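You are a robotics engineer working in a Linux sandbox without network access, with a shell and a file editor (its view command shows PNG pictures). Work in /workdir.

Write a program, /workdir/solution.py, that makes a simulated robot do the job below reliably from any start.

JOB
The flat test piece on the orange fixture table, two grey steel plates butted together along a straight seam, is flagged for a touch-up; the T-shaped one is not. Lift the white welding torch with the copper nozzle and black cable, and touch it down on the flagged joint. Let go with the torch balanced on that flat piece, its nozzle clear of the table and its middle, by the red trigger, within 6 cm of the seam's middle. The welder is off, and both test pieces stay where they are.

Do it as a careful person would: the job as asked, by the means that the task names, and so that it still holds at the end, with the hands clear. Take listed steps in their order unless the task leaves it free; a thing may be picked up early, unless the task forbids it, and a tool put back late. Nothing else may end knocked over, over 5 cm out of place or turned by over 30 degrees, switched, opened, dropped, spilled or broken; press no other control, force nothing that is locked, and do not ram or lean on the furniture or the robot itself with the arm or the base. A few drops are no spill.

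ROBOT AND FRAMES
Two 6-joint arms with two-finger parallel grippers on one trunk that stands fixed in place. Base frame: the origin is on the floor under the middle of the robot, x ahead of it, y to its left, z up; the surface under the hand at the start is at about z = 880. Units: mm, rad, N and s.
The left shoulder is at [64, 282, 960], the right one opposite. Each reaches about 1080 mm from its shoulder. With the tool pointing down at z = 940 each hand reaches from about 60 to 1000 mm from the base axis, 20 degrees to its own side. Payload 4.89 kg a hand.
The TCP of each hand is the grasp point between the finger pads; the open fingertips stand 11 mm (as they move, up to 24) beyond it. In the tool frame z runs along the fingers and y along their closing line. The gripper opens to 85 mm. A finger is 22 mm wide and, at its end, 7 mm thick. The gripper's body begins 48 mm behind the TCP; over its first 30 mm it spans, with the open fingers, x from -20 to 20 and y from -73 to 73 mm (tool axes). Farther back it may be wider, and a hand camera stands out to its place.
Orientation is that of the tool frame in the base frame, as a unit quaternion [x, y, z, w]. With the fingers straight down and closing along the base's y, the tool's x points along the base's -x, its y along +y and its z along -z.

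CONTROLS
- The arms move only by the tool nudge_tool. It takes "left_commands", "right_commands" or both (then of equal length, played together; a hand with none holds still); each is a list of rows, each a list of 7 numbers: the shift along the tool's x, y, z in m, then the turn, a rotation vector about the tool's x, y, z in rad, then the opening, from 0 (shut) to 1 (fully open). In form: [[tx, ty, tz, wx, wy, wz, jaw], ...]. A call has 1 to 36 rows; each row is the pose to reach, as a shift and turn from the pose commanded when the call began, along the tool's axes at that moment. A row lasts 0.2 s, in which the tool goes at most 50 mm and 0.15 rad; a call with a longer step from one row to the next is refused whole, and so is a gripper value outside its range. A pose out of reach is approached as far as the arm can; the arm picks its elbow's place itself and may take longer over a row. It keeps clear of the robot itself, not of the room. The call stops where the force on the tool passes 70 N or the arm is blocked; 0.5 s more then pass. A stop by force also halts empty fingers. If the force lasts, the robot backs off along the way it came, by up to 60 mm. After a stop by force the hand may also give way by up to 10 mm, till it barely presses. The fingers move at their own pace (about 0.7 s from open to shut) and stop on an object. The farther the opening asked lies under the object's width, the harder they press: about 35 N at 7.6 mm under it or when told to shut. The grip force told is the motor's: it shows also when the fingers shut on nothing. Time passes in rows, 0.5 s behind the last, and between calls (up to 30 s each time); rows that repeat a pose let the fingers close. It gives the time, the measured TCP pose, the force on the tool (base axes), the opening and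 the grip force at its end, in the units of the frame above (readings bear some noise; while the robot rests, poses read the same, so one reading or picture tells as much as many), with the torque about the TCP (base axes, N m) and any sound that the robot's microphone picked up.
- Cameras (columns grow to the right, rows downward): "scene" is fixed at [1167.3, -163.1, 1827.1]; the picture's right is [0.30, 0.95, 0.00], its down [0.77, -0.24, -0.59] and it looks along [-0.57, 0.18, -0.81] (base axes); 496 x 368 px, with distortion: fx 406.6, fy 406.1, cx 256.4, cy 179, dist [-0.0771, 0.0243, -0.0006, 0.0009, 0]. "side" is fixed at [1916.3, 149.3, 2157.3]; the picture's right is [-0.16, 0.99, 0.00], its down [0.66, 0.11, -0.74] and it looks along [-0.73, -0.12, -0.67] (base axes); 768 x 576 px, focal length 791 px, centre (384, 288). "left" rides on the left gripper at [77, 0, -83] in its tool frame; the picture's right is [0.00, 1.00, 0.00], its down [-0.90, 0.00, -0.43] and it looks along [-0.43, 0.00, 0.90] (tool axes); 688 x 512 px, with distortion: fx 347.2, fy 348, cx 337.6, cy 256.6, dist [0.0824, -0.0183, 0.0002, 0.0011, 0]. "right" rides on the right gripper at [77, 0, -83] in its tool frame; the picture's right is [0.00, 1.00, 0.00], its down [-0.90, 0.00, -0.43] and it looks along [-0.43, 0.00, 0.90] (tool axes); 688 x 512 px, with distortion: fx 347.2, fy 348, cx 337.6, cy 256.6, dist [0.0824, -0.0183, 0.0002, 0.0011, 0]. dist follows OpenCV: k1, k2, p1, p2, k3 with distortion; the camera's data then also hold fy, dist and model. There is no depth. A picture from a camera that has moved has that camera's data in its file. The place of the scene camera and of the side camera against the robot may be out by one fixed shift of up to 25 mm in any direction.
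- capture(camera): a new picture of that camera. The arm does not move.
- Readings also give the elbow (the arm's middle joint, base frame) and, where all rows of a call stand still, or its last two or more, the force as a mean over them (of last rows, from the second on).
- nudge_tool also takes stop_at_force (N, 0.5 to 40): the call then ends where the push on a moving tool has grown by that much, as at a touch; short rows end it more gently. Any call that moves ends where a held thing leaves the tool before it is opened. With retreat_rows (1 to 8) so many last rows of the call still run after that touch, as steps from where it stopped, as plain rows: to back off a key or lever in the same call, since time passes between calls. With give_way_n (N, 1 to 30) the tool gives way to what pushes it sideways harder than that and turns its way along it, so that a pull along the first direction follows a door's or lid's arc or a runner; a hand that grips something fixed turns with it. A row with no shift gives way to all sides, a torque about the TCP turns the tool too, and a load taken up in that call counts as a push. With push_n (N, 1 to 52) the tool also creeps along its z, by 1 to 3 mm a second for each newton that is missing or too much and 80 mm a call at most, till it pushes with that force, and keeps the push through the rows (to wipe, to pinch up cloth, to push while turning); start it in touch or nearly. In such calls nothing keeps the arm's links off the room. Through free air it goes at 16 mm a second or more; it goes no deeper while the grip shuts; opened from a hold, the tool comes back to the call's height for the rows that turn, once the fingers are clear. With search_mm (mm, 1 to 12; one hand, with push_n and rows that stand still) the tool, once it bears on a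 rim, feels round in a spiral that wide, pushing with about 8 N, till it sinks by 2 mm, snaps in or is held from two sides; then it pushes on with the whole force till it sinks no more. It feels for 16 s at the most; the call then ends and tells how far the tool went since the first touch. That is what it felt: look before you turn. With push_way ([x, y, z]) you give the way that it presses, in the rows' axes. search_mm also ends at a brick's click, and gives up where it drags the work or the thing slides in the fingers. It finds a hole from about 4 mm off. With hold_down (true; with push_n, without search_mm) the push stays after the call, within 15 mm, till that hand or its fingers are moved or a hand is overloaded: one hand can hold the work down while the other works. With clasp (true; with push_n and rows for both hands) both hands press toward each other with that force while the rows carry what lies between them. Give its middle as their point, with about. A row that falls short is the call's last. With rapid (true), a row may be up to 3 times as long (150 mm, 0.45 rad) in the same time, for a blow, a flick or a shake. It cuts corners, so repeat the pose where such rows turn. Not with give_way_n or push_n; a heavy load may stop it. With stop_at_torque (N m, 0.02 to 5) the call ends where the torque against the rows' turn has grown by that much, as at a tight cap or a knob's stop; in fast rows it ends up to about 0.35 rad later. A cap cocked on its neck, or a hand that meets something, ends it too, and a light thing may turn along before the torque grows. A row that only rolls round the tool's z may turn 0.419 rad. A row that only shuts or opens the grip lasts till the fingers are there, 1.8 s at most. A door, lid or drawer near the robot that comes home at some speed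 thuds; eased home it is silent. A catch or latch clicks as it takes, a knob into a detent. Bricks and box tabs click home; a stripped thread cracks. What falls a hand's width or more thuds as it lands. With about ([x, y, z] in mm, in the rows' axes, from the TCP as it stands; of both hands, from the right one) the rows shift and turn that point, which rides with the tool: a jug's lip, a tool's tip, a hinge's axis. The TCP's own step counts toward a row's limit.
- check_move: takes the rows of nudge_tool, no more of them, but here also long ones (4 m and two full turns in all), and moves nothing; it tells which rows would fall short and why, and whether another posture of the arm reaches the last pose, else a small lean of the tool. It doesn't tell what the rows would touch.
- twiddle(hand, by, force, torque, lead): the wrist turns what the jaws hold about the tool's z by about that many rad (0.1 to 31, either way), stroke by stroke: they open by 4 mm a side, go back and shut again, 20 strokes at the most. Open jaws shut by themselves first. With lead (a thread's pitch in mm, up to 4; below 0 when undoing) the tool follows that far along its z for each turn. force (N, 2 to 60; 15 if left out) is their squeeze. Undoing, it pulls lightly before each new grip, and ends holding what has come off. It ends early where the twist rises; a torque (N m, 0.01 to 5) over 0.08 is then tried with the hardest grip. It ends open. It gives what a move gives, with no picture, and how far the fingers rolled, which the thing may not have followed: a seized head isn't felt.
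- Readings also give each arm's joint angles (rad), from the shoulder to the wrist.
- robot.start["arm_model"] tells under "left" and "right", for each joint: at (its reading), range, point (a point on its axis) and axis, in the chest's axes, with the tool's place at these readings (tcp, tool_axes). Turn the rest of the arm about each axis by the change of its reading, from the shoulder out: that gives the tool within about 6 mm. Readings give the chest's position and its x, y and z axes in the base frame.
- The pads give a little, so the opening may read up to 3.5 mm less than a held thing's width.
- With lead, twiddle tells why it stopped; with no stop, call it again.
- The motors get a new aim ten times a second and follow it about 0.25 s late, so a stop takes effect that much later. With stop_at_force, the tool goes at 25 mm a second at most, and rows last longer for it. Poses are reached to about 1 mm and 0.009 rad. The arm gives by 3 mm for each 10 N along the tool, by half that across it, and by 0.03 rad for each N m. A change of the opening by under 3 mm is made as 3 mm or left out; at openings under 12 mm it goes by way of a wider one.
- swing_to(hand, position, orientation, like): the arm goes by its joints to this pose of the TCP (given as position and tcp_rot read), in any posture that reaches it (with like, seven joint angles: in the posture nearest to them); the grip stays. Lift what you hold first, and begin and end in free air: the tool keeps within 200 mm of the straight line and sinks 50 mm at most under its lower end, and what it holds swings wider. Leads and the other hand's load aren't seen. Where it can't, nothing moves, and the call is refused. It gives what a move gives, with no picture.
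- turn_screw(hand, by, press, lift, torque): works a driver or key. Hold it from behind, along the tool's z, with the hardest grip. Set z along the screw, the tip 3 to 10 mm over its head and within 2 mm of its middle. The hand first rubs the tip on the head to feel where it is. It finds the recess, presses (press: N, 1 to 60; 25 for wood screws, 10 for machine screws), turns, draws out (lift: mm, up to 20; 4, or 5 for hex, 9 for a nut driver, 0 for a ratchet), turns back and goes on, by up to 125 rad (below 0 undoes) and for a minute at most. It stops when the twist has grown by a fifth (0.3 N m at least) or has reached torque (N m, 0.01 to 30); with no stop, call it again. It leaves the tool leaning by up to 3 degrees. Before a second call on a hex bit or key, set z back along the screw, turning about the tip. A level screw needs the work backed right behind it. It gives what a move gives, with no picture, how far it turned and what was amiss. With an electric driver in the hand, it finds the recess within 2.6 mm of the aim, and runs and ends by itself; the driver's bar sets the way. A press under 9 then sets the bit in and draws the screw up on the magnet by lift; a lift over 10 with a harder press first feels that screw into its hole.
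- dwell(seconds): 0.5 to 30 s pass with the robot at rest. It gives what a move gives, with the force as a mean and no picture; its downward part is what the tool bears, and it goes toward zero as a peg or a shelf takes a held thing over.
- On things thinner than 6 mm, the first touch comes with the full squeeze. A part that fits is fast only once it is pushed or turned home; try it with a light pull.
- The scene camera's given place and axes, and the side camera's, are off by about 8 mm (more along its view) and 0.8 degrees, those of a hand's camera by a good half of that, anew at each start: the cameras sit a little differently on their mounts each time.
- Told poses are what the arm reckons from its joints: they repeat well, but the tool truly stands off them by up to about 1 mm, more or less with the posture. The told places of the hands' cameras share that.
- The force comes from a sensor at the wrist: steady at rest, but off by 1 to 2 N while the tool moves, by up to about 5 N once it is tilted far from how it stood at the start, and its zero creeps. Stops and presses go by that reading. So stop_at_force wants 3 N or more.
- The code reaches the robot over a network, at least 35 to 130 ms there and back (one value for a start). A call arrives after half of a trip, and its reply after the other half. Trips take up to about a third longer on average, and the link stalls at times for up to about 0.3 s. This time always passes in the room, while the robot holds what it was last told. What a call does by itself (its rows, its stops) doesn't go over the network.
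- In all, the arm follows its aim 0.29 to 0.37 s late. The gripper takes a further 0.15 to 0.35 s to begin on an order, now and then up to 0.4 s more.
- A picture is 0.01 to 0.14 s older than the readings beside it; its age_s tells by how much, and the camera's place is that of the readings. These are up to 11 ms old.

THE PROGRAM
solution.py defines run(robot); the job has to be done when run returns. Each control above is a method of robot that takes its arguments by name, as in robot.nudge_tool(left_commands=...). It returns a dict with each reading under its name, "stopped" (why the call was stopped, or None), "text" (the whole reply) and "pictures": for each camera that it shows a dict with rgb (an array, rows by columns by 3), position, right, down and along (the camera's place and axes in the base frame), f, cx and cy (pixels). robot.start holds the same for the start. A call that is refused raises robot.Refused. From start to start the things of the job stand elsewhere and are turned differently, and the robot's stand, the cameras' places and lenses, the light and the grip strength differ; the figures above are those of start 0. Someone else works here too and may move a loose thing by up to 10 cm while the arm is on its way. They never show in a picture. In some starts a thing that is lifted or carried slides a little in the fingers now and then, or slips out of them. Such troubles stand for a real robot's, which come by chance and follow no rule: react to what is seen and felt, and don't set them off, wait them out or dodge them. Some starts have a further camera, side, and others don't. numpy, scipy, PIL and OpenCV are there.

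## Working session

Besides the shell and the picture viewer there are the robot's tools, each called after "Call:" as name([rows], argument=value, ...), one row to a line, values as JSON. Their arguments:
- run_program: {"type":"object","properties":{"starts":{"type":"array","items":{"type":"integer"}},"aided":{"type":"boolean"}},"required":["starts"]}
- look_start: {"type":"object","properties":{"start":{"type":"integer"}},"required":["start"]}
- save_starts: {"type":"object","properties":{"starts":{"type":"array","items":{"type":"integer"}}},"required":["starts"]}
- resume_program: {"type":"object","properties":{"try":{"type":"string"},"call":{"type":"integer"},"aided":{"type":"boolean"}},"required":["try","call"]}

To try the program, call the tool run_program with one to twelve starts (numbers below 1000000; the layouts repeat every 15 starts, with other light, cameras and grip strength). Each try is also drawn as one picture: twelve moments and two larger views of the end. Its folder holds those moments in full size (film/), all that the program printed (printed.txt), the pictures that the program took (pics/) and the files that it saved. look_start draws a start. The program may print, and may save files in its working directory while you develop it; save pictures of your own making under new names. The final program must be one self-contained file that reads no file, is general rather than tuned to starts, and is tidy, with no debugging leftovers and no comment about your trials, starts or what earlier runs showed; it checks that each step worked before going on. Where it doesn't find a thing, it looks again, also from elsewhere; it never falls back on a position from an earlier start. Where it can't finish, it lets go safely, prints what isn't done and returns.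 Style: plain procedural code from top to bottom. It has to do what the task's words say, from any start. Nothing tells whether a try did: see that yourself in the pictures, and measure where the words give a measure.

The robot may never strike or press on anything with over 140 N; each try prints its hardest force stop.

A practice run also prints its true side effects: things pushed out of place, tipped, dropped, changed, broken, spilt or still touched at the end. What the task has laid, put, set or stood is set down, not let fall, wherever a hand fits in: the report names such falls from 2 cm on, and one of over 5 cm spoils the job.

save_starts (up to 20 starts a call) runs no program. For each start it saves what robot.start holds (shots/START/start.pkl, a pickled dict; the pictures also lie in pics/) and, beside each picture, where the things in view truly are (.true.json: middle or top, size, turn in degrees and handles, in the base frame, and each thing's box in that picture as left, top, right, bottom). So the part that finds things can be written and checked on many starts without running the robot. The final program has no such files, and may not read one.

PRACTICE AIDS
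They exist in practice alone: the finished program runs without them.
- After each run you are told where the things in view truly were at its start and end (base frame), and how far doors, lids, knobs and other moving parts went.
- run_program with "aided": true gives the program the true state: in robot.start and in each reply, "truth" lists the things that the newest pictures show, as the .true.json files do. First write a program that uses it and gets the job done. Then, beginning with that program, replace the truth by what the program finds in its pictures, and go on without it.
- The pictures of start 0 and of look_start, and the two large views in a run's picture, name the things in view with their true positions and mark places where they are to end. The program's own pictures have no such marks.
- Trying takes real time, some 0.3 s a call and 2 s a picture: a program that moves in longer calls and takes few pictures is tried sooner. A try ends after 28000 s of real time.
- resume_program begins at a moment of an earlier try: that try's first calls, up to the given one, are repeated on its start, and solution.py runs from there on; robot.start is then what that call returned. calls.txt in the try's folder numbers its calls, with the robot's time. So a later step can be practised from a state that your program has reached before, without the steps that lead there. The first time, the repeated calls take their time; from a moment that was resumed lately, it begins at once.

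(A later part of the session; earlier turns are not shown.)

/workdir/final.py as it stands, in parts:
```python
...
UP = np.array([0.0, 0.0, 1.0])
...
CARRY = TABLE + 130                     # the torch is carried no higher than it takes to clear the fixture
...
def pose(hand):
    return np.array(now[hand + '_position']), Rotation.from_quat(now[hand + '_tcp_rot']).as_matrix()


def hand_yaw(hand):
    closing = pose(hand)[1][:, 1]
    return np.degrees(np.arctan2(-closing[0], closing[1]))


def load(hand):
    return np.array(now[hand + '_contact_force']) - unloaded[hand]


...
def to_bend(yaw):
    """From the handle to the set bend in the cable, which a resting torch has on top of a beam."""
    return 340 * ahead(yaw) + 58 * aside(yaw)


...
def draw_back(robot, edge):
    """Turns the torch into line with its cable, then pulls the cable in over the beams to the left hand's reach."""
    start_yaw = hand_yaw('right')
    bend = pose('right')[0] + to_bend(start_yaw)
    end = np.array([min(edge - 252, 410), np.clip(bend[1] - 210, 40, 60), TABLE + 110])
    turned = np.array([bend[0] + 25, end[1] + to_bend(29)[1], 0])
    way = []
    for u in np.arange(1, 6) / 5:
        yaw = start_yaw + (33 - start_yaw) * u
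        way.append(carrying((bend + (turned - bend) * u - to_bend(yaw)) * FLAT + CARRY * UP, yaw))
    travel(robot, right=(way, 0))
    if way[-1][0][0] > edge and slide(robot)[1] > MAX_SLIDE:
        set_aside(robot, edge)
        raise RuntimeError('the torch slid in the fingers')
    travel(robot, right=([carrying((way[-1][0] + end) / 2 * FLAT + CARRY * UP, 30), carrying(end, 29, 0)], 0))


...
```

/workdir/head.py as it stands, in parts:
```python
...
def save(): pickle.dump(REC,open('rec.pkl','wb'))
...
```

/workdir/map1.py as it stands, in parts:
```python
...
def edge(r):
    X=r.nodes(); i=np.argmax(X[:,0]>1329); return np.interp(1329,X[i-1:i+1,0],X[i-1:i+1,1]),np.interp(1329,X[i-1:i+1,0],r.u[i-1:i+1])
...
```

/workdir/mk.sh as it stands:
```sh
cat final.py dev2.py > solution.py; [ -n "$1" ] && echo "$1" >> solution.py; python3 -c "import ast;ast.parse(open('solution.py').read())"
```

```bash
cd /workdir && cut -c1-220 runs/052_start154/calls.txt | sed -n 20,130p; ls runs/052_start154 runs/052_start154/film
```

```text
20 39.4 s capture
21 41.5 s nudge_tool
22 42.9 s nudge_tool
23 45.5 s nudge_tool
24 47.6 s nudge_tool
25 47.8 s capture
26 49.7 s nudge_tool
27 49.8 s capture
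28 53.1 s nudge_tool
29 53.2 s capture
30 55.3 s nudge_tool
31 58.9 s nudge_tool
32 61.5 s nudge_tool
33 61.6 s capture
34 64.2 s nudge_tool
35 68.3 s nudge_tool
36 68.4 s capture
37 70.0 s nudge_tool
38 71.5 s nudge_tool
39 72.9 s nudge_tool
40 74.2 s nudge_tool
41 75.6 s nudge_tool
42 77.0 s nudge_tool
43 78.3 s nudge_tool
44 79.7 s nudge_tool
45 82.9 s nudge_tool
46 85.3 s nudge_tool
47 87.3 s nudge_tool
48 88.7 s nudge_tool
49 90.8 s nudge_tool
50 93.6 s nudge_tool
51 93.7 s capture
52 95.7 s nudge_tool
53 95.8 s capture
54 99.7 s nudge_tool
55 99.8 s capture
56 101.6 s nudge_tool
57 105.2 s nudge_tool
58 107.8 s nudge_tool
59 107.9 s capture
60 110.3 s nudge_tool
61 112.5 s nudge_tool
62 112.6 s capture
63 117.4 s nudge_tool
64 120.5 s nudge_tool
65 120.7 s capture
66 122.8 s nudge_tool
67 122.9 s capture
68 126.4 s nudge_tool
69 126.5 s capture
70 128.4 s nudge_tool
71 128.6 s capture
72 130.9 s nudge_tool
73 134.5 s nudge_tool
74 137.4 s nudge_tool
75 143.4 s nudge_tool
76 143.5 s capture
77 147.4 s nudge_tool
78 148.8 s nudge_tool
79 151.2 s nudge_tool
80 153.8 s nudge_tool
81 157.5 s nudge_tool
82 160.9 s nudge_tool
83 164.3 s nudge_tool
84 166.3 s nudge_tool
85 169.2 s nudge_tool
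86 169.3 s capture
87 171.6 s nudge_tool
88 171.7 s capture
89 175.0 s nudge_tool
90 175.1 s capture
91 176.9 s nudge_tool
92 177.0 s capture
93 179.6 s nudge_tool
94 179.7 s capture
95 181.8 s nudge_tool
96 181.9 s capture
97 185.1 s nudge_tool
98 185.2 s capture
99 187.8 s nudge_tool
100 191.4 s nudge_tool
101 194.2 s nudge_tool
102 198.9 s nudge_tool
103 199.0 s capture
104 202.6 s nudge_tool
105 204.6 s nudge_tool
106 206.0 s nudge_tool
107 207.3 s nudge_tool
108 208.7 s nudge_tool
109 210.1 s nudge_tool
110 211.5 s nudge_tool
111 213.1 s nudge_tool
112 214.4 s nudge_tool
113 215.8 s nudge_tool
114 218.4 s nudge_tool
115 221.0 s nudge_tool
116 224.7 s nudge_tool
117 228.1 s nudge_tool
118 231.7 s nudge_tool
119 234.1 s nudge_tool
120 236.6 s nudge_tool
121 240.6 s nudge_tool
122 240.7 s capture
123 242.5 s nudge_tool
124 242.6 s capture
125 245.3 s nudge_tool
runs/052_start154:
calls.txt
film
film.png
pics
printed.txt
solution.py

runs/052_start154/film:
00_0s.png
01_22s.png
02_39s.png
03_53s.png
04_70s.png
05_89s.png
06_105s.png
07_128s.png
08_158s.png
09_175s.png
10_210s.png
11_245s.png
```

View /workdir/runs/052_start154/film.png

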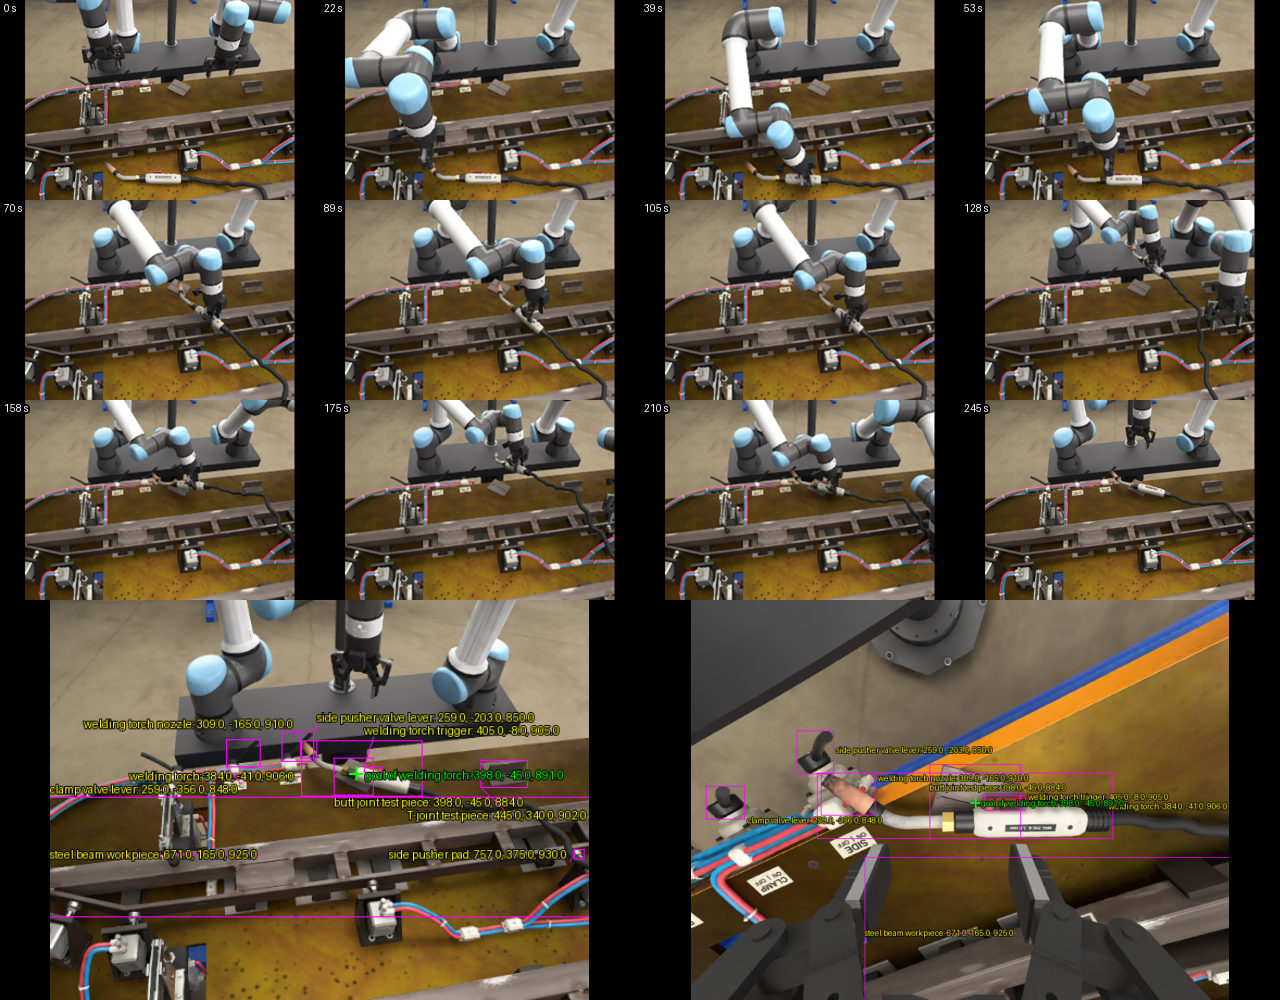

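```bash
cd /workdir && ls runs/052_start154/pics | grep png | tr '\n' ' '; python3 - <<'EOF'
from PIL import Image
import glob
d='runs/052_start154/'
fs=[d+'film/08_158s.png',d+'film/09_175s.png']
print(Image.open(fs[0]).size)
EOF
cat sheet.py | head -30
```

```text
000_left.png 000_right.png 000_scene.png 000_side.png 002_right.png 005_left.png 007_left.png 010_left.png 015_right.png 018_right.png 020_right.png 026_right.png 032_right.png 034_right.png 037_right.png 042_right.png 046_right.png 065_right.png 068_right.png 071_right.png 076_right.png 080_right.png 084_left.png 086_left.png 088_left.png 091_left.png 097_right.png 110_left.png 112_left.png 115_left.png 117_left.png 119_left.png 121_left.png 124_left.png 130_right.png 152_right.png 154_right.png (640, 400)
from PIL import Image;import glob,sys
fs=sorted(glob.glob(sys.argv[1]))
ims=[Image.open(f).convert('RGB').resize((430,320)) for f in fs]
W=Image.new('RGB',(430*min(4,len(ims)),320*((len(ims)+3)//4)))
for i,m in enumerate(ims): W.paste(m,(430*(i%4),320*(i//4)))
W.save('pics/rel.png')
```

```bash
cd /workdir && python3 - <<'EOF'
from PIL import Image
d='runs/052_start154/'
fs=[d+'film/08_158s.png',d+'pics/080_right.png',d+'pics/097_right.png',d+'pics/130_right.png']
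W=Image.new('RGB',(1376,1024))
for i,f in enumerate(fs): W.paste(Image.open(f).convert('RGB'),(688*(i%2),512*(i//2)))
W.save('pics/a154.png')
EOF
```

```text
(no output)
```

View /workdir/pics/a154.png

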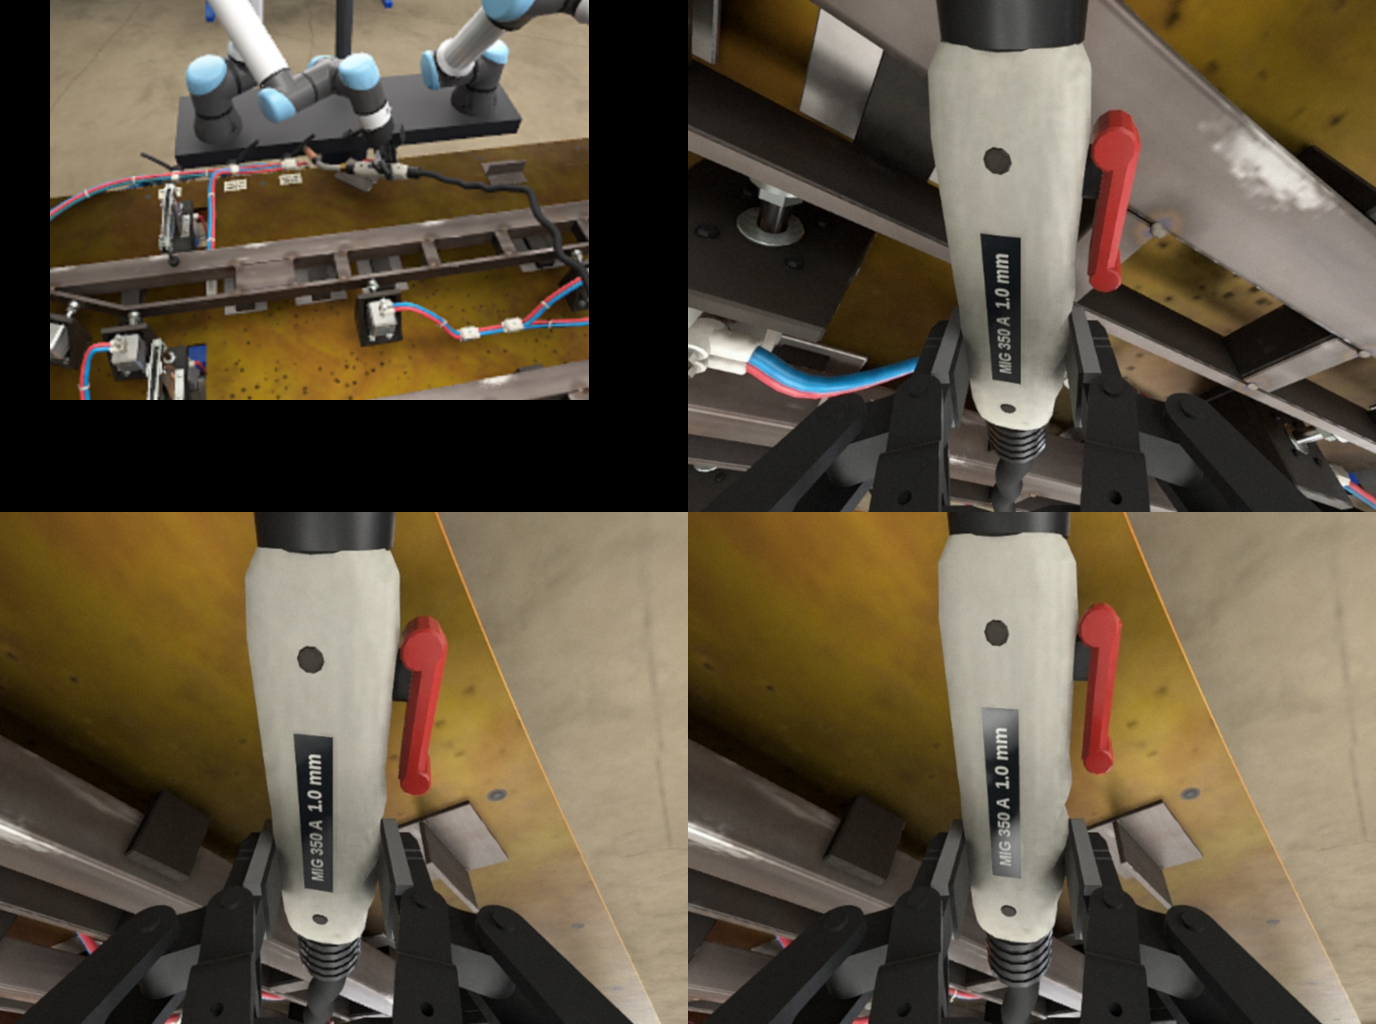

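```bash
cd /workdir && cat > solution.py <<'EOF'
def run(robot):
    s = robot.start
    print(s['stopped'], s['time_s'], [(k, s[k]) for k in s if k.endswith(('position','force','width'))])
EOF
python3 - <<'EOF'
import json,glob
for f in glob.glob('/workdir/shots/4/pics/*scene*.true.json')+glob.glob('/workdir/shots/4/*scene*.true.json'):
    for t in (lambda j: j if isinstance(j,list) else j.get('things',j))(json.load(open(f))):
        if 'lever' in t['name']: print(t)
EOF
```

```text
{'name': 'side pusher valve lever', 'centre': [259.0, -201.0, 848.0], 'handles': [[248.0, -160.0, 882.0]], 'moves': 'turns', 'axis': [-1.0, 0.0, 0.0], 'pivot': [275.0, -220.0, 832.0], 'now': 50.0, 'shut_open': [-50.0, 50.0], 'box': [254, 125, 283, 142]}
```

Call:
resume_program(try="052_start154", call=78)

```text
start 154: the program ran to its end; ended at 149 s after 0 calls; force stops 0; side effects: torch is still touched; torch cable is still touched; picture: runs/053_start154/film.png
truly, at the start (base frame, mm): welding torch middle [819.0, -263.0, 896.0], turned -50.0 degrees; butt joint test piece middle [398.0, -45.0, 884.0], turned -132.0 degrees; toggle clamp arm middle [581.0, -485.0, 1013.0], turned to -0.1 degrees (shut -3.0, open 78.0); steel beam workpiece middle [671.0, 165.0, 925.0], turned -90.0 degrees; clamp piston rod middle [490.0, -485.0, 968.0], slid to -0.1 (shut -4.0, open 50.0); side pusher pad middle [757.0, -85.0, 930.0], slid to 1.0 (shut -22.0, open 3.0); T-joint test piece middle [445.0, 340.0, 902.0], turned -90.0 degrees; welding torch nozzle middle [784.0, -403.0, 896.0], turned -50.0 degrees; side pusher pad middle [757.0, 375.0, 930.0], slid to 1.0 (shut -22.0, open 3.0); side pusher pad middle [757.0, -565.0, 930.0], slid to 1.0 (shut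 -22.0, open 3.0); clamp piston rod middle [840.0, -485.0, 968.0], slid to -0.1 (shut -4.0, open 50.0); clamp valve lever middle [259.0, -356.0, 848.0], turned to 50.0 degrees (shut -50.0, open 50.0); side pusher valve lever middle [259.0, -201.0, 848.0], turned to 50.0 degrees (shut -50.0, open 50.0)
truly, at the end (base frame, mm): welding torch middle [375.0, -45.0, 927.0], turned -66.0 degrees; butt joint test piece middle [398.0, -45.0, 884.0], turned -132.0 degrees; welding torch trigger middle [397.0, -12.0, 934.0], slid to -0.0 (shut 0.0, open 4.0); side pusher pad middle [757.0, 375.0, 930.0], slid to 1.0 (shut -22.0, open 3.0); steel beam workpiece middle [1021.0, 165.0, 925.0], turned -90.0 degrees; torch cable middle [1079.0, 234.0, 911.0]; welding torch nozzle middle [300.0, -165.0, 899.0], turned -66.0 degrees; side pusher pad middle [1107.0, 375.0, 930.0], slid to 1.0 (shut -22.0, open 3.0); steel beam workpiece middle [671.0, 165.0, 925.0], turned -90.0 degrees; side pusher valve lever middle [259.0, -201.0, 848.0], turned to 50.0 degrees (shut -50.0, open 50.0); T-joint test piece middle [445.0, 340.0, 902.0], turned -90.0 degrees; side pusher pad middle [757.0, -85.0, 930.0], slid to 1.0 (shut -22.0, open 3.0); clamp valve lever middle [259.0, -356.0, 848.0], turned to 50.0 degrees (shut -50.0, open 50.0)
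truly, parts that move: toggle clamp arm turns from -3 (shut) to 78 (open) degrees: -0.1 at the start, -0.1 to -0.1 on the way, -0.1 at the end; clamp piston rod slides from -4 (shut) to 50 (open) mm: -0.1 at the start, -0.1 to -0.1 on the way, -0.1 at the end; side pusher pad slides from -22 (shut) to 3 (open) mm: 1 at the start, 0.9 to 1 on the way, 1 at the end; clamp valve lever turns from -50 (shut) to 50 (open) degrees: 50 at the start, 50 to 50 on the way, 50 at the end; side pusher valve lever turns from -50 (shut) to 50 (open) degrees: 50 at the start, 50 to 50 on the way, 50 at the end; toggle clamp arm turns from -3 (shut) to 78 (open) degrees: -0.1 at the start, -0.1 to -0.1 on the way, -0.1 at the end; welding torch trigger slides from 0 (shut) to 4 (open) mm: -0 at the start, -0 to -0 on the way, -0 at the end; toggle clamp arm turns from -3 (shut) to 78 (open) degrees: -0.1 at the start, -0.1 to -0.1 on the way, -0.1 at the end
None 148.8 [('left_position', [890.0, 307.2, 1025.6]), ('left_contact_force', [1.1, -1.6, 1.0]), ('left_mean force', [1.44, -1.69, 1.03]), ('left_gripper_width', 30.1), ('left_finger_force', 21.2), ('right_position', [443.9, 24.0, 955.3]), ('right_contact_force', [3.8, 4.2, -11.3]), ('right_mean force', [3.91, 4.17, -11.33]), ('right_gripper_width', 36.4), ('right_finger_force', 35.7), ('chest position', [0.2, 0.2, 959.8])]
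```

Call:
resume_program(try="052_start154", call=77)

```text
start 154: the program ran to its end; ended at 147 s after 0 calls; force stops 0; side effects: torch is still touched; torch cable is still touched; picture: runs/054_start154/film.png
truly, at the start (base frame, mm): welding torch middle [819.0, -263.0, 896.0], turned -50.0 degrees; butt joint test piece middle [398.0, -45.0, 884.0], turned -132.0 degrees; toggle clamp arm middle [581.0, -485.0, 1013.0], turned to -0.1 degrees (shut -3.0, open 78.0); steel beam workpiece middle [671.0, 165.0, 925.0], turned -90.0 degrees; clamp piston rod middle [490.0, -485.0, 968.0], slid to -0.1 (shut -4.0, open 50.0); side pusher pad middle [757.0, -85.0, 930.0], slid to 1.0 (shut -22.0, open 3.0); T-joint test piece middle [445.0, 340.0, 902.0], turned -90.0 degrees; welding torch nozzle middle [784.0, -403.0, 896.0], turned -50.0 degrees; side pusher pad middle [757.0, 375.0, 930.0], slid to 1.0 (shut -22.0, open 3.0); side pusher pad middle [757.0, -565.0, 930.0], slid to 1.0 (shut -22.0, open 3.0); clamp piston rod middle [840.0, -485.0, 968.0], slid to -0.1 (shut -4.0, open 50.0); clamp valve lever middle [259.0, -356.0, 848.0], turned to 50.0 degrees (shut -50.0, open 50.0); side pusher valve lever middle [259.0, -201.0, 848.0], turned to 50.0 degrees (shut -50.0, open 50.0)
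truly, at the end (base frame, mm): welding torch middle [375.0, -46.0, 927.0], turned -66.0 degrees; butt joint test piece middle [398.0, -45.0, 884.0], turned -132.0 degrees; welding torch trigger middle [396.0, -13.0, 934.0], slid to -0.0 (shut 0.0, open 4.0); side pusher pad middle [757.0, 375.0, 930.0], slid to 1.0 (shut -22.0, open 3.0); steel beam workpiece middle [1021.0, 165.0, 925.0], turned -90.0 degrees; torch cable middle [1078.0, 236.0, 906.0]; side pusher pad middle [1107.0, 375.0, 930.0], slid to 1.0 (shut -22.0, open 3.0); welding torch nozzle middle [300.0, -166.0, 902.0], turned -66.0 degrees; steel beam workpiece middle [671.0, 165.0, 925.0], turned -90.0 degrees; side pusher valve lever middle [259.0, -201.0, 848.0], turned to 50.0 degrees (shut -50.0, open 50.0); T-joint test piece middle [445.0, 340.0, 902.0], turned -90.0 degrees; side pusher pad middle [757.0, -85.0, 930.0], slid to 1.0 (shut -22.0, open 3.0); clamp valve lever middle [259.0, -356.0, 848.0], turned to 50.0 degrees (shut -50.0, open 50.0)
truly, parts that move: toggle clamp arm turns from -3 (shut) to 78 (open) degrees: -0.1 at the start, -0.1 to -0.1 on the way, -0.1 at the end; clamp piston rod slides from -4 (shut) to 50 (open) mm: -0.1 at the start, -0.1 to -0.1 on the way, -0.1 at the end; side pusher pad slides from -22 (shut) to 3 (open) mm: 1 at the start, 0.9 to 1 on the way, 1 at the end; clamp valve lever turns from -50 (shut) to 50 (open) degrees: 50 at the start, 50 to 50 on the way, 50 at the end; side pusher valve lever turns from -50 (shut) to 50 (open) degrees: 50 at the start, 50 to 50 on the way, 50 at the end; toggle clamp arm turns from -3 (shut) to 78 (open) degrees: -0.1 at the start, -0.1 to -0.1 on the way, -0.1 at the end; welding torch trigger slides from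 0 (shut) to 4 (open) mm: -0 at the start, -0 to -0 on the way, -0 at the end; toggle clamp arm turns from -3 (shut) to 78 (open) degrees: -0.1 at the start, -0.1 to -0.1 on the way, -0.1 at the end
stopped in row 15 (left hand): the held thing left the tool; the commanded pose is now the measured one 147.4 [('left_position', [889.3, 311.4, 1008.9]), ('left_contact_force', [0.4, -2.0, 3.6]), ('left_mean force', [0.38, -2.14, 3.78]), ('left_gripper_width', 30.1), ('left_finger_force', 21.2), ('right_position', [442.9, 23.7, 954.4]), ('right_contact_force', [3.0, 4.0, -12.2]), ('right_mean force', [2.83, 3.31, -12.05]), ('right_gripper_width', 36.4), ('right_finger_force', 35.7), ('chest position', [0.1, 0.2, 959.8])]
```

Call:
resume_program(try="052_start154", call=83)

```text
start 154: the program ran to its end; ended at 164 s after 0 calls; force stops 0; side effects: torch is still touched; picture: runs/055_start154/film.png
truly, at the start (base frame, mm): welding torch middle [819.0, -263.0, 896.0], turned -50.0 degrees; butt joint test piece middle [398.0, -45.0, 884.0], turned -132.0 degrees; toggle clamp arm middle [581.0, -485.0, 1013.0], turned to -0.1 degrees (shut -3.0, open 78.0); steel beam workpiece middle [671.0, 165.0, 925.0], turned -90.0 degrees; clamp piston rod middle [490.0, -485.0, 968.0], slid to -0.1 (shut -4.0, open 50.0); side pusher pad middle [757.0, -85.0, 930.0], slid to 1.0 (shut -22.0, open 3.0); T-joint test piece middle [445.0, 340.0, 902.0], turned -90.0 degrees; welding torch nozzle middle [784.0, -403.0, 896.0], turned -50.0 degrees; side pusher pad middle [757.0, 375.0, 930.0], slid to 1.0 (shut -22.0, open 3.0); side pusher pad middle [757.0, -565.0, 930.0], slid to 1.0 (shut -22.0, open 3.0); clamp piston rod middle [840.0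, -485.0, 968.0], slid to -0.1 (shut -4.0, open 50.0); clamp valve lever middle [259.0, -356.0, 848.0], turned to 50.0 degrees (shut -50.0, open 50.0); side pusher valve lever middle [259.0, -201.0, 848.0], turned to 50.0 degrees (shut -50.0, open 50.0)
truly, at the end (base frame, mm): welding torch middle [271.0, 12.0, 967.0], turned -94.0 degrees; butt joint test piece middle [398.0, -45.0, 884.0], turned -132.0 degrees; welding torch trigger middle [305.0, 29.0, 979.0], slid to -0.0 (shut 0.0, open 4.0); toggle clamp arm middle [581.0, 745.0, 1013.0], turned to -0.1 degrees (shut -3.0, open 78.0); welding torch nozzle middle [150.0, -54.0, 926.0], turned -94.0 degrees; clamp piston rod middle [490.0, 745.0, 968.0], slid to -0.1 (shut -4.0, open 50.0); side pusher valve lever middle [259.0, -203.0, 850.0], turned to 44.1 degrees (shut -50.0, open 50.0); steel beam workpiece middle [671.0, 165.0, 925.0], turned -90.0 degrees; T-joint test piece middle [445.0, 340.0, 902.0], turned -90.0 degrees; side pusher pad middle [757.0, 375.0, 930.0], slid to 1.0 (shut -22.0, open 3.0); side pusher pad middle [757.0, -85.0, 930.0], slid to 1.0 (shut -22.0, open 3.0); clamp valve lever middle [259.0, -356.0, 848.0], turned to 50.0 degrees (shut -50.0, open 50.0)
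truly, parts that move: toggle clamp arm turns from -3 (shut) to 78 (open) degrees: -0.1 at the start, -0.1 to -0.1 on the way, -0.1 at the end; clamp piston rod slides from -4 (shut) to 50 (open) mm: -0.1 at the start, -0.1 to -0.1 on the way, -0.1 at the end; side pusher pad slides from -22 (shut) to 3 (open) mm: 1 at the start, 1 to 1 on the way, 1 at the end; clamp valve lever turns from -50 (shut) to 50 (open) degrees: 50 at the start, 50 to 50 on the way, 50 at the end; side pusher valve lever turns from -50 (shut) to 50 (open) degrees: 50 at the start, 44.1 to 50 on the way, 44.1 at the end; welding torch trigger slides from 0 (shut) to 4 (open) mm: -0 at the start, -0 to -0 on the way, -0 at the end
None 164.3 [('left_position', [598.6, 619.0, 1199.4]), ('left_contact_force', [0.3, -0.8, 0.2]), ('left_mean force', [0.54, -0.72, 0.07]), ('left_gripper_width', 84.8), ('left_finger_force', 0.0), ('right_position', [362.0, 37.2, 1009.0]), ('right_contact_force', [10.3, 5.3, -11.6]), ('right_mean force', [10.72, 5.47, -11.39]), ('right_gripper_width', 36.7), ('right_finger_force', 35.7), ('chest position', [0.4, 0.3, 959.8])]
```

Call:
resume_program(try="052_start154", call=85)

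```text
start 154: the program ran to its end; ended at 169 s after 0 calls; force stops 0; side effects: torch is still touched; picture: runs/056_start154/film.png
truly, at the start (base frame, mm): welding torch middle [819.0, -263.0, 896.0], turned -50.0 degrees; butt joint test piece middle [398.0, -45.0, 884.0], turned -132.0 degrees; toggle clamp arm middle [581.0, -485.0, 1013.0], turned to -0.1 degrees (shut -3.0, open 78.0); steel beam workpiece middle [671.0, 165.0, 925.0], turned -90.0 degrees; clamp piston rod middle [490.0, -485.0, 968.0], slid to -0.1 (shut -4.0, open 50.0); side pusher pad middle [757.0, -85.0, 930.0], slid to 1.0 (shut -22.0, open 3.0); T-joint test piece middle [445.0, 340.0, 902.0], turned -90.0 degrees; welding torch nozzle middle [784.0, -403.0, 896.0], turned -50.0 degrees; side pusher pad middle [757.0, 375.0, 930.0], slid to 1.0 (shut -22.0, open 3.0); side pusher pad middle [757.0, -565.0, 930.0], slid to 1.0 (shut -22.0, open 3.0); clamp piston rod middle [840.0, -485.0, 968.0], slid to -0.1 (shut -4.0, open 50.0); clamp valve lever middle [259.0, -356.0, 848.0], turned to 50.0 degrees (shut -50.0, open 50.0); side pusher valve lever middle [259.0, -201.0, 848.0], turned to 50.0 degrees (shut -50.0, open 50.0)
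truly, at the end (base frame, mm): welding torch middle [276.0, 41.0, 945.0], turned -97.0 degrees; butt joint test piece middle [398.0, -45.0, 884.0], turned -132.0 degrees; welding torch trigger middle [310.0, 56.0, 958.0], slid to -0.0 (shut 0.0, open 4.0); welding torch nozzle middle [152.0, -15.0, 897.0], turned -97.0 degrees; T-joint test piece middle [445.0, 340.0, 902.0], turned -90.0 degrees; steel beam workpiece middle [671.0, 165.0, 925.0], turned -90.0 degrees; side pusher valve lever middle [259.0, -203.0, 850.0], turned to 44.5 degrees (shut -50.0, open 50.0); side pusher pad middle [757.0, -85.0, 930.0], slid to 1.0 (shut -22.0, open 3.0); side pusher pad middle [757.0, 375.0, 930.0], slid to 1.0 (shut -22.0, open 3.0)
truly, parts that move: toggle clamp arm turns from -3 (shut) to 78 (open) degrees: -0.1 at the start, -0.1 to -0.1 on the way, -0.1 at the end; clamp piston rod slides from -4 (shut) to 50 (open) mm: -0.1 at the start, -0.1 to -0.1 on the way, -0.1 at the end; side pusher pad slides from -22 (shut) to 3 (open) mm: 1 at the start, 1 to 1 on the way, 1 at the end; clamp valve lever turns from -50 (shut) to 50 (open) degrees: 50 at the start, 50 to 50 on the way, 50 at the end; side pusher valve lever turns from -50 (shut) to 50 (open) degrees: 50 at the start, 44.5 to 50 on the way, 44.5 at the end; welding torch trigger slides from 0 (shut) to 4 (open) mm: -0 at the start, -0 to -0 on the way, -0 at the end; toggle clamp arm turns from -3 (shut) to 78 (open) degrees: -0.1 at the start, -0.1 to -0.1 on the way, -0.1 at the end; toggle clamp arm turns from -3 (shut) to 78 (open) degrees: -0.1 at the start, -0.1 to -0.1 on the way, -0.1 at the end
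None 169.2 [('left_position', [425.0, 320.2, 1189.5]), ('left_contact_force', [0.5, -0.5, 0.1]), ('left_mean force', [-0.13, -1.26, -0.07]), ('left_gripper_width', 84.8), ('left_finger_force', 0.0), ('right_position', [367.2, 59.5, 990.0]), ('right_contact_force', [7.8, 4.3, -11.3]), ('right_mean force', [7.87, 4.49, -11.38]), ('right_gripper_width', 36.4), ('right_finger_force', 35.7), ('chest position', [0.3, 0.3, 959.8])]
```

Call:
resume_program(try="052_start154", call=82)

```text
start 154: the program ran to its end; ended at 161 s after 0 calls; force stops 0; side effects: torch is still touched; picture: runs/057_start154/film.png
truly, at the start (base frame, mm): welding torch middle [819.0, -263.0, 896.0], turned -50.0 degrees; butt joint test piece middle [398.0, -45.0, 884.0], turned -132.0 degrees; toggle clamp arm middle [581.0, -485.0, 1013.0], turned to -0.1 degrees (shut -3.0, open 78.0); steel beam workpiece middle [671.0, 165.0, 925.0], turned -90.0 degrees; clamp piston rod middle [490.0, -485.0, 968.0], slid to -0.1 (shut -4.0, open 50.0); side pusher pad middle [757.0, -85.0, 930.0], slid to 1.0 (shut -22.0, open 3.0); T-joint test piece middle [445.0, 340.0, 902.0], turned -90.0 degrees; welding torch nozzle middle [784.0, -403.0, 896.0], turned -50.0 degrees; side pusher pad middle [757.0, 375.0, 930.0], slid to 1.0 (shut -22.0, open 3.0); side pusher pad middle [757.0, -565.0, 930.0], slid to 1.0 (shut -22.0, open 3.0); clamp piston rod middle [840.0, -485.0, 968.0], slid to -0.1 (shut -4.0, open 50.0); clamp valve lever middle [259.0, -356.0, 848.0], turned to 50.0 degrees (shut -50.0, open 50.0); side pusher valve lever middle [259.0, -201.0, 848.0], turned to 50.0 degrees (shut -50.0, open 50.0)
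truly, at the end (base frame, mm): welding torch middle [375.0, -43.0, 920.0], turned -66.0 degrees; butt joint test piece middle [398.0, -45.0, 884.0], turned -132.0 degrees; welding torch trigger middle [397.0, -11.0, 930.0], slid to -0.0 (shut 0.0, open 4.0); toggle clamp arm middle [581.0, 745.0, 1013.0], turned to -0.1 degrees (shut -3.0, open 78.0); welding torch nozzle middle [299.0, -159.0, 883.0], turned -66.0 degrees; steel beam workpiece middle [671.0, 165.0, 925.0], turned -90.0 degrees; clamp piston rod middle [490.0, 745.0, 968.0], slid to -0.1 (shut -4.0, open 50.0); side pusher valve lever middle [259.0, -201.0, 848.0], turned to 50.0 degrees (shut -50.0, open 50.0); T-joint test piece middle [445.0, 340.0, 902.0], turned -90.0 degrees; side pusher pad middle [757.0, -85.0, 930.0], slid to 1.0 (shut -22.0, open 3.0); side pusher pad middle [757.0, 375.0, 930.0], slid to 1.0 (shut -22.0, open 3.0); clamp valve lever middle [259.0, -356.0, 848.0], turned to 50.0 degrees (shut -50.0, open 50.0)
truly, parts that move: toggle clamp arm turns from -3 (shut) to 78 (open) degrees: -0.1 at the start, -0.1 to -0.1 on the way, -0.1 at the end; clamp piston rod slides from -4 (shut) to 50 (open) mm: -0.1 at the start, -0.1 to -0.1 on the way, -0.1 at the end; side pusher pad slides from -22 (shut) to 3 (open) mm: 1 at the start, 1 to 1 on the way, 1 at the end; clamp valve lever turns from -50 (shut) to 50 (open) degrees: 50 at the start, 50 to 50 on the way, 50 at the end; side pusher valve lever turns from -50 (shut) to 50 (open) degrees: 50 at the start, 50 to 50 on the way, 50 at the end; welding torch trigger slides from 0 (shut) to 4 (open) mm: -0 at the start, -0 to -0 on the way, -0 at the end
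None 160.9 [('left_position', [598.4, 618.9, 1199.6]), ('left_contact_force', [0.4, -0.7, 0.2]), ('left_mean force', [-0.69, -0.31, 0.32]), ('left_gripper_width', 84.8), ('left_finger_force', 0.0), ('right_position', [444.3, 23.8, 956.0]), ('right_contact_force', [5.2, 2.6, -9.4]), ('right_mean force', [5.03, 2.91, -9.08]), ('right_gripper_width', 36.4), ('right_finger_force', 35.7), ('chest position', [0.2, 0.3, 959.8])]
```

```bash
cd /workdir && cp final.py final_v3.py && python3 - <<'EOF'
s=open('final.py').read()
s=s.replace("""    start_yaw = hand_yaw('right')
    bend = pose('right')[0] + to_bend(start_yaw)
    end =""","""    (start, axes), start_yaw = pose('right'), hand_yaw('right')
    bend = start + to_bend(start_yaw)
    end =""")
s=s.replace("""    way = []
    for u in np.arange(1, 6) / 5:
""","""    # Straight up first: swung from low down, a drooping nozzle would sweep the valve levers at the table's edge.
    way = [(start + max(0, CARRY - start[2]) * UP, axes)]
    for u in np.arange(1, 6) / 5:
""")
open('final.py','w').write(s)
EOF
diff final_v3.py final.py; sh mk.sh; for s in 151 152 153 155; do echo == $s; awk '{printf "%s%s ", ($4=="capture"?"C":"n"), ($1%10==0?"("$1")":"")}' runs/052_start$s/calls.txt; echo; done
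```

```text
448,449c448,449
<     start_yaw = hand_yaw('right')
<     bend = pose('right')[0] + to_bend(start_yaw)
---
>     (start, axes), start_yaw = pose('right'), hand_yaw('right')
>     bend = start + to_bend(start_yaw)
452c452,453
<     way = []
---
>     # Straight up first: swung from low down, a drooping nozzle would sweep the valve levers at the table's edge.
>     way = [(start + max(0, CARRY - start[2]) * UP, axes)]
== 151
n C n C n C n C n n(10) n C n C n C n n n C(20) n n C n n n n n n n(30) n n n n n n n n C n(40) C n C n n n C n n n(50) n C n C n C n n n C(60) n n C n n C n C n C(70) n n n n n C n n n n(80) n n n n n n n n n n(90) n n n n n n C n C n(100) 
== 152
n C n C n C n C n n(10) n C n C n C n n n C(20) n n C n n C n C n C(30) n n n n C n n n n n(40) n n n C n C n C n n(50) n n C n n n n n n n(60) n n n n n n n n n n(70) n C n C n 
== 153
n C n C n C n C n n(10) n C n C n C n n n C(20) n n C n n C n C n C(30) n C n n n n C n n n(40) n n n n n n n n n C(50) n C n C n n n C n n(60) n n C n C n C n C n(70) C n C n C n n n n C(80) n n n n n n n n n n(90) n n n n n n n n n n(100) C n C n 
== 155
n C n C n C n C n n(10) n C n C n C n n n C(20) n n C n n n n n n n(30) n n n n n C n C n C(40) n n n C n n C n n n(50) n C n C n C n n n C(60) n n n n C n C n C n(70) n n C n n C n n C n(80) C n C n n n n n n n(90) n n n n n n n C n C(100) n C n n n C n n n n(110) C n C n C n n n n C(120) n n n n n n n n n n(130) n n n n n n n n n C(140) n C n 
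```

Call:
run_program(starts=[154,153,155], aided=true)

```text
start 154: the program ran to its end; ended at 268 s after 151 calls; force stops 0; side effects: none; picture: runs/058_start154/film.png
truly, at the start (base frame, mm): welding torch middle [819.0, -263.0, 896.0], turned -50.0 degrees; butt joint test piece middle [398.0, -45.0, 884.0], turned -132.0 degrees; toggle clamp arm middle [581.0, -485.0, 1013.0], turned to -0.1 degrees (shut -3.0, open 78.0); steel beam workpiece middle [671.0, 165.0, 925.0], turned -90.0 degrees; clamp piston rod middle [490.0, -485.0, 968.0], slid to -0.1 (shut -4.0, open 50.0); side pusher pad middle [757.0, -85.0, 930.0], slid to 1.0 (shut -22.0, open 3.0); T-joint test piece middle [445.0, 340.0, 902.0], turned -90.0 degrees; welding torch nozzle middle [784.0, -403.0, 896.0], turned -50.0 degrees; side pusher pad middle [757.0, 375.0, 930.0], slid to 1.0 (shut -22.0, open 3.0); side pusher pad middle [757.0, -565.0, 930.0], slid to 1.0 (shut -22.0, open 3.0); clamp piston rod middle [840.0, -485.0, 968.0], slid to -0.1 (shut -4.0, open 50.0); clamp valve lever middle [259.0, -356.0, 848.0], turned to 50.0 degrees (shut -50.0, open 50.0); side pusher valve lever middle [259.0, -201.0, 848.0], turned to 50.0 degrees (shut -50.0, open 50.0)
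truly, at the end (base frame, mm): welding torch middle [381.0, -27.0, 904.0], turned -70.0 degrees; butt joint test piece middle [398.0, -46.0, 884.0], turned -132.0 degrees; toggle clamp arm middle [581.0, 745.0, 1013.0], turned to -0.1 degrees (shut -3.0, open 78.0); welding torch nozzle middle [300.0, -147.0, 904.0], turned -69.0 degrees; welding torch trigger middle [404.0, 5.0, 904.0], slid to -0.0 (shut 0.0, open 4.0); clamp piston rod middle [490.0, 745.0, 968.0], slid to -0.1 (shut -4.0, open 50.0); side pusher valve lever middle [259.0, -201.0, 848.0], turned to 50.0 degrees (shut -50.0, open 50.0); side pusher pad middle [757.0, 375.0, 930.0], slid to 1.0 (shut -22.0, open 3.0); clamp valve lever middle [259.0, -356.0, 848.0], turned to 50.0 degrees (shut -50.0, open 50.0); steel beam workpiece middle [671.0, 165.0, 925.0], turned -90.0 degrees; T-joint test piece middle [445.0, 340.0, 902.0], turned -90.0 degrees
truly, parts that move: toggle clamp arm turns from -3 (shut) to 78 (open) degrees: -0.1 at the start, -0.1 to -0.1 on the way, -0.1 at the end; clamp piston rod slides from -4 (shut) to 50 (open) mm: -0.1 at the start, -0.1 to -0.1 on the way, -0.1 at the end; side pusher pad slides from -22 (shut) to 3 (open) mm: 1 at the start, 0.9 to 1 on the way, 1 at the end; clamp valve lever turns from -50 (shut) to 50 (open) degrees: 50 at the start, 50 to 50 on the way, 50 at the end; side pusher valve lever turns from -50 (shut) to 50 (open) degrees: 50 at the start, 50 to 50 on the way, 50 at the end; toggle clamp arm turns from -3 (shut) to 78 (open) degrees: -0.1 at the start, -0.1 to -0.1 on the way, -0.1 at the end; welding torch trigger slides from 0 (shut) to 4 (open) mm: -0 at the start, -0 to -0 on the way, -0 at the end; toggle clamp arm turns from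 -3 (shut) to 78 (open) degrees: -0.1 at the start, -0.1 to -0.1 on the way, -0.1 at the end

start 153: the program ran to its end; ended at 228 s after 124 calls; force stops 0; side effects: none; picture: runs/058_start153/film.png
truly, at the start (base frame, mm): welding torch middle [869.0, -264.0, 896.0], turned -50.0 degrees; butt joint test piece middle [508.0, -63.0, 884.0], turned 33.0 degrees; toggle clamp arm middle [630.0, -485.0, 1013.0], turned to -0.1 degrees (shut -3.0, open 78.0); clamp piston rod middle [540.0, -485.0, 968.0], slid to -0.1 (shut -4.0, open 50.0); clamp valve lever middle [309.0, -356.0, 848.0], turned to 50.0 degrees (shut -50.0, open 50.0); steel beam workpiece middle [722.0, 165.0, 925.0], turned -90.0 degrees; welding torch nozzle middle [834.0, -403.0, 896.0], turned -50.0 degrees; side pusher valve lever middle [309.0, -201.0, 848.0], turned to 50.0 degrees (shut -50.0, open 50.0); T-joint test piece middle [495.0, 340.0, 902.0], turned -90.0 degrees; side pusher pad middle [807.0, -565.0, 930.0], slid to 1.0 (shut -22.0, open 3.0); side pusher pad middle [807.0, -85.0, 930.0], slid to 1.0 (shut -22.0, open 3.0); clamp piston rod middle [890.0, -485.0, 968.0], slid to -0.1 (shut -4.0, open 50.0); welding torch trigger middle [880.0, -225.0, 896.0], slid to -0.0 (shut 0.0, open 4.0); end pusher valve lever middle [309.0, -549.0, 848.0], turned to -50.0 degrees (shut -50.0, open 50.0)
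truly, at the end (base frame, mm): welding torch middle [490.0, -58.0, 903.0], turned -59.0 degrees; butt joint test piece middle [508.0, -63.0, 884.0], turned 33.0 degrees; welding torch trigger middle [506.0, -22.0, 905.0], slid to -0.0 (shut 0.0, open 4.0); toggle clamp arm middle [631.0, 745.0, 1013.0], turned to -0.1 degrees (shut -3.0, open 78.0); welding torch nozzle middle [433.0, -191.0, 898.0], turned -59.0 degrees; clamp piston rod middle [540.0, 745.0, 968.0], slid to -0.1 (shut -4.0, open 50.0); side pusher valve lever middle [309.0, -201.0, 848.0], turned to 50.0 degrees (shut -50.0, open 50.0); steel beam workpiece middle [722.0, 165.0, 925.0], turned -90.0 degrees; clamp valve lever middle [309.0, -356.0, 848.0], turned to 50.0 degrees (shut -50.0, open 50.0); side pusher pad middle [807.0, -85.0, 930.0], slid to 1.0 (shut -22.0, open 3.0); side pusher pad middle [807.0, 375.0, 930.0], slid to 1.0 (shut -22.0, open 3.0); T-joint test piece middle [495.0, 340.0, 902.0], turned -90.0 degrees
truly, parts that move: toggle clamp arm turns from -3 (shut) to 78 (open) degrees: -0.1 at the start, -0.1 to -0.1 on the way, -0.1 at the end; clamp piston rod slides from -4 (shut) to 50 (open) mm: -0.1 at the start, -0.1 to -0.1 on the way, -0.1 at the end; clamp valve lever turns from -50 (shut) to 50 (open) degrees: 50 at the start, 50 to 50 on the way, 50 at the end; side pusher valve lever turns from -50 (shut) to 50 (open) degrees: 50 at the start, 50 to 50 on the way, 50 at the end; side pusher pad slides from -22 (shut) to 3 (open) mm: 1 at the start, 0.9 to 1 on the way, 1 at the end; welding torch trigger slides from 0 (shut) to 4 (open) mm: -0 at the start, -0 to -0 on the way, -0 at the end; end pusher valve lever turns from -50 (shut) to 50 (open) degrees: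 -50 at the start, -50 to -50 on the way, -50 at the end; toggle clamp arm turns from -3 (shut) to 78 (open) degrees: -0.1 at the start, -0.1 to -0.1 on the way, -0.1 at the end

start 155: the program ran to its end; ended at 167 s after 92 calls; force stops 0; side effects: none; picture: runs/058_start155/film.png
truly, at the start (base frame, mm): welding torch middle [869.0, -214.0, 896.0], turned -50.0 degrees; butt joint test piece middle [550.0, 171.0, 884.0], turned -162.0 degrees; toggle clamp arm middle [630.0, -435.0, 1013.0], turned to -0.1 degrees (shut -3.0, open 78.0); clamp piston rod middle [540.0, -435.0, 968.0], slid to -0.1 (shut -4.0, open 50.0); steel beam workpiece middle [722.0, 215.0, 925.0], turned -90.0 degrees; T-joint test piece middle [495.0, 390.0, 902.0], turned -90.0 degrees; clamp valve lever middle [309.0, -306.0, 848.0], turned to 50.0 degrees (shut -50.0, open 50.0); side pusher valve lever middle [309.0, -151.0, 848.0], turned to 50.0 degrees (shut -50.0, open 50.0); side pusher pad middle [807.0, -35.0, 930.0], slid to 1.0 (shut -22.0, open 3.0); side pusher pad middle [807.0, 425.0, 930.0], slid to 1.0 (shut -22.0, open 3.0); welding torch nozzle middle [834.0, -353.0, 896.0], turned -50.0 degrees
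truly, at the end (base frame, mm): welding torch middle [534.0, 169.0, 904.0], turned -49.0 degrees; butt joint test piece middle [550.0, 171.0, 884.0], turned -162.0 degrees; welding torch trigger middle [544.0, 208.0, 905.0], slid to -0.0 (shut 0.0, open 4.0); welding torch nozzle middle [502.0, 29.0, 899.0], turned -49.0 degrees; steel beam workpiece middle [722.0, 215.0, 925.0], turned -90.0 degrees; T-joint test piece middle [495.0, 390.0, 902.0], turned -90.0 degrees; side pusher pad middle [807.0, 425.0, 930.0], slid to 1.0 (shut -22.0, open 3.0); side pusher pad middle [807.0, -35.0, 930.0], slid to 1.0 (shut -22.0, open 3.0); side pusher valve lever middle [309.0, -151.0, 848.0], turned to 50.0 degrees (shut -50.0, open 50.0)
truly, parts that move: toggle clamp arm turns from -3 (shut) to 78 (open) degrees: -0.1 at the start, -0.1 to -0.1 on the way, -0.1 at the end; clamp piston rod slides from -4 (shut) to 50 (open) mm: -0.1 at the start, -0.1 to -0.1 on the way, -0.1 at the end; clamp valve lever turns from -50 (shut) to 50 (open) degrees: 50 at the start, 50 to 50 on the way, 50 at the end; side pusher valve lever turns from -50 (shut) to 50 (open) degrees: 50 at the start, 50 to 50 on the way, 50 at the end; side pusher pad slides from -22 (shut) to 3 (open) mm: 1 at the start, 0.9 to 1 on the way, 1 at the end; toggle clamp arm turns from -3 (shut) to 78 (open) degrees: -0.1 at the start, -0.1 to -0.1 on the way, -0.1 at the end; toggle clamp arm turns from -3 (shut) to 78 (open) degrees: -0.1 at the start, -0.1 to -0.1 on the way, -0.1 at the end; welding torch trigger slides from 0 (shut) to 4 (open) mm: -0 at the start, -0 to -0 on the way, -0 at the end
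```

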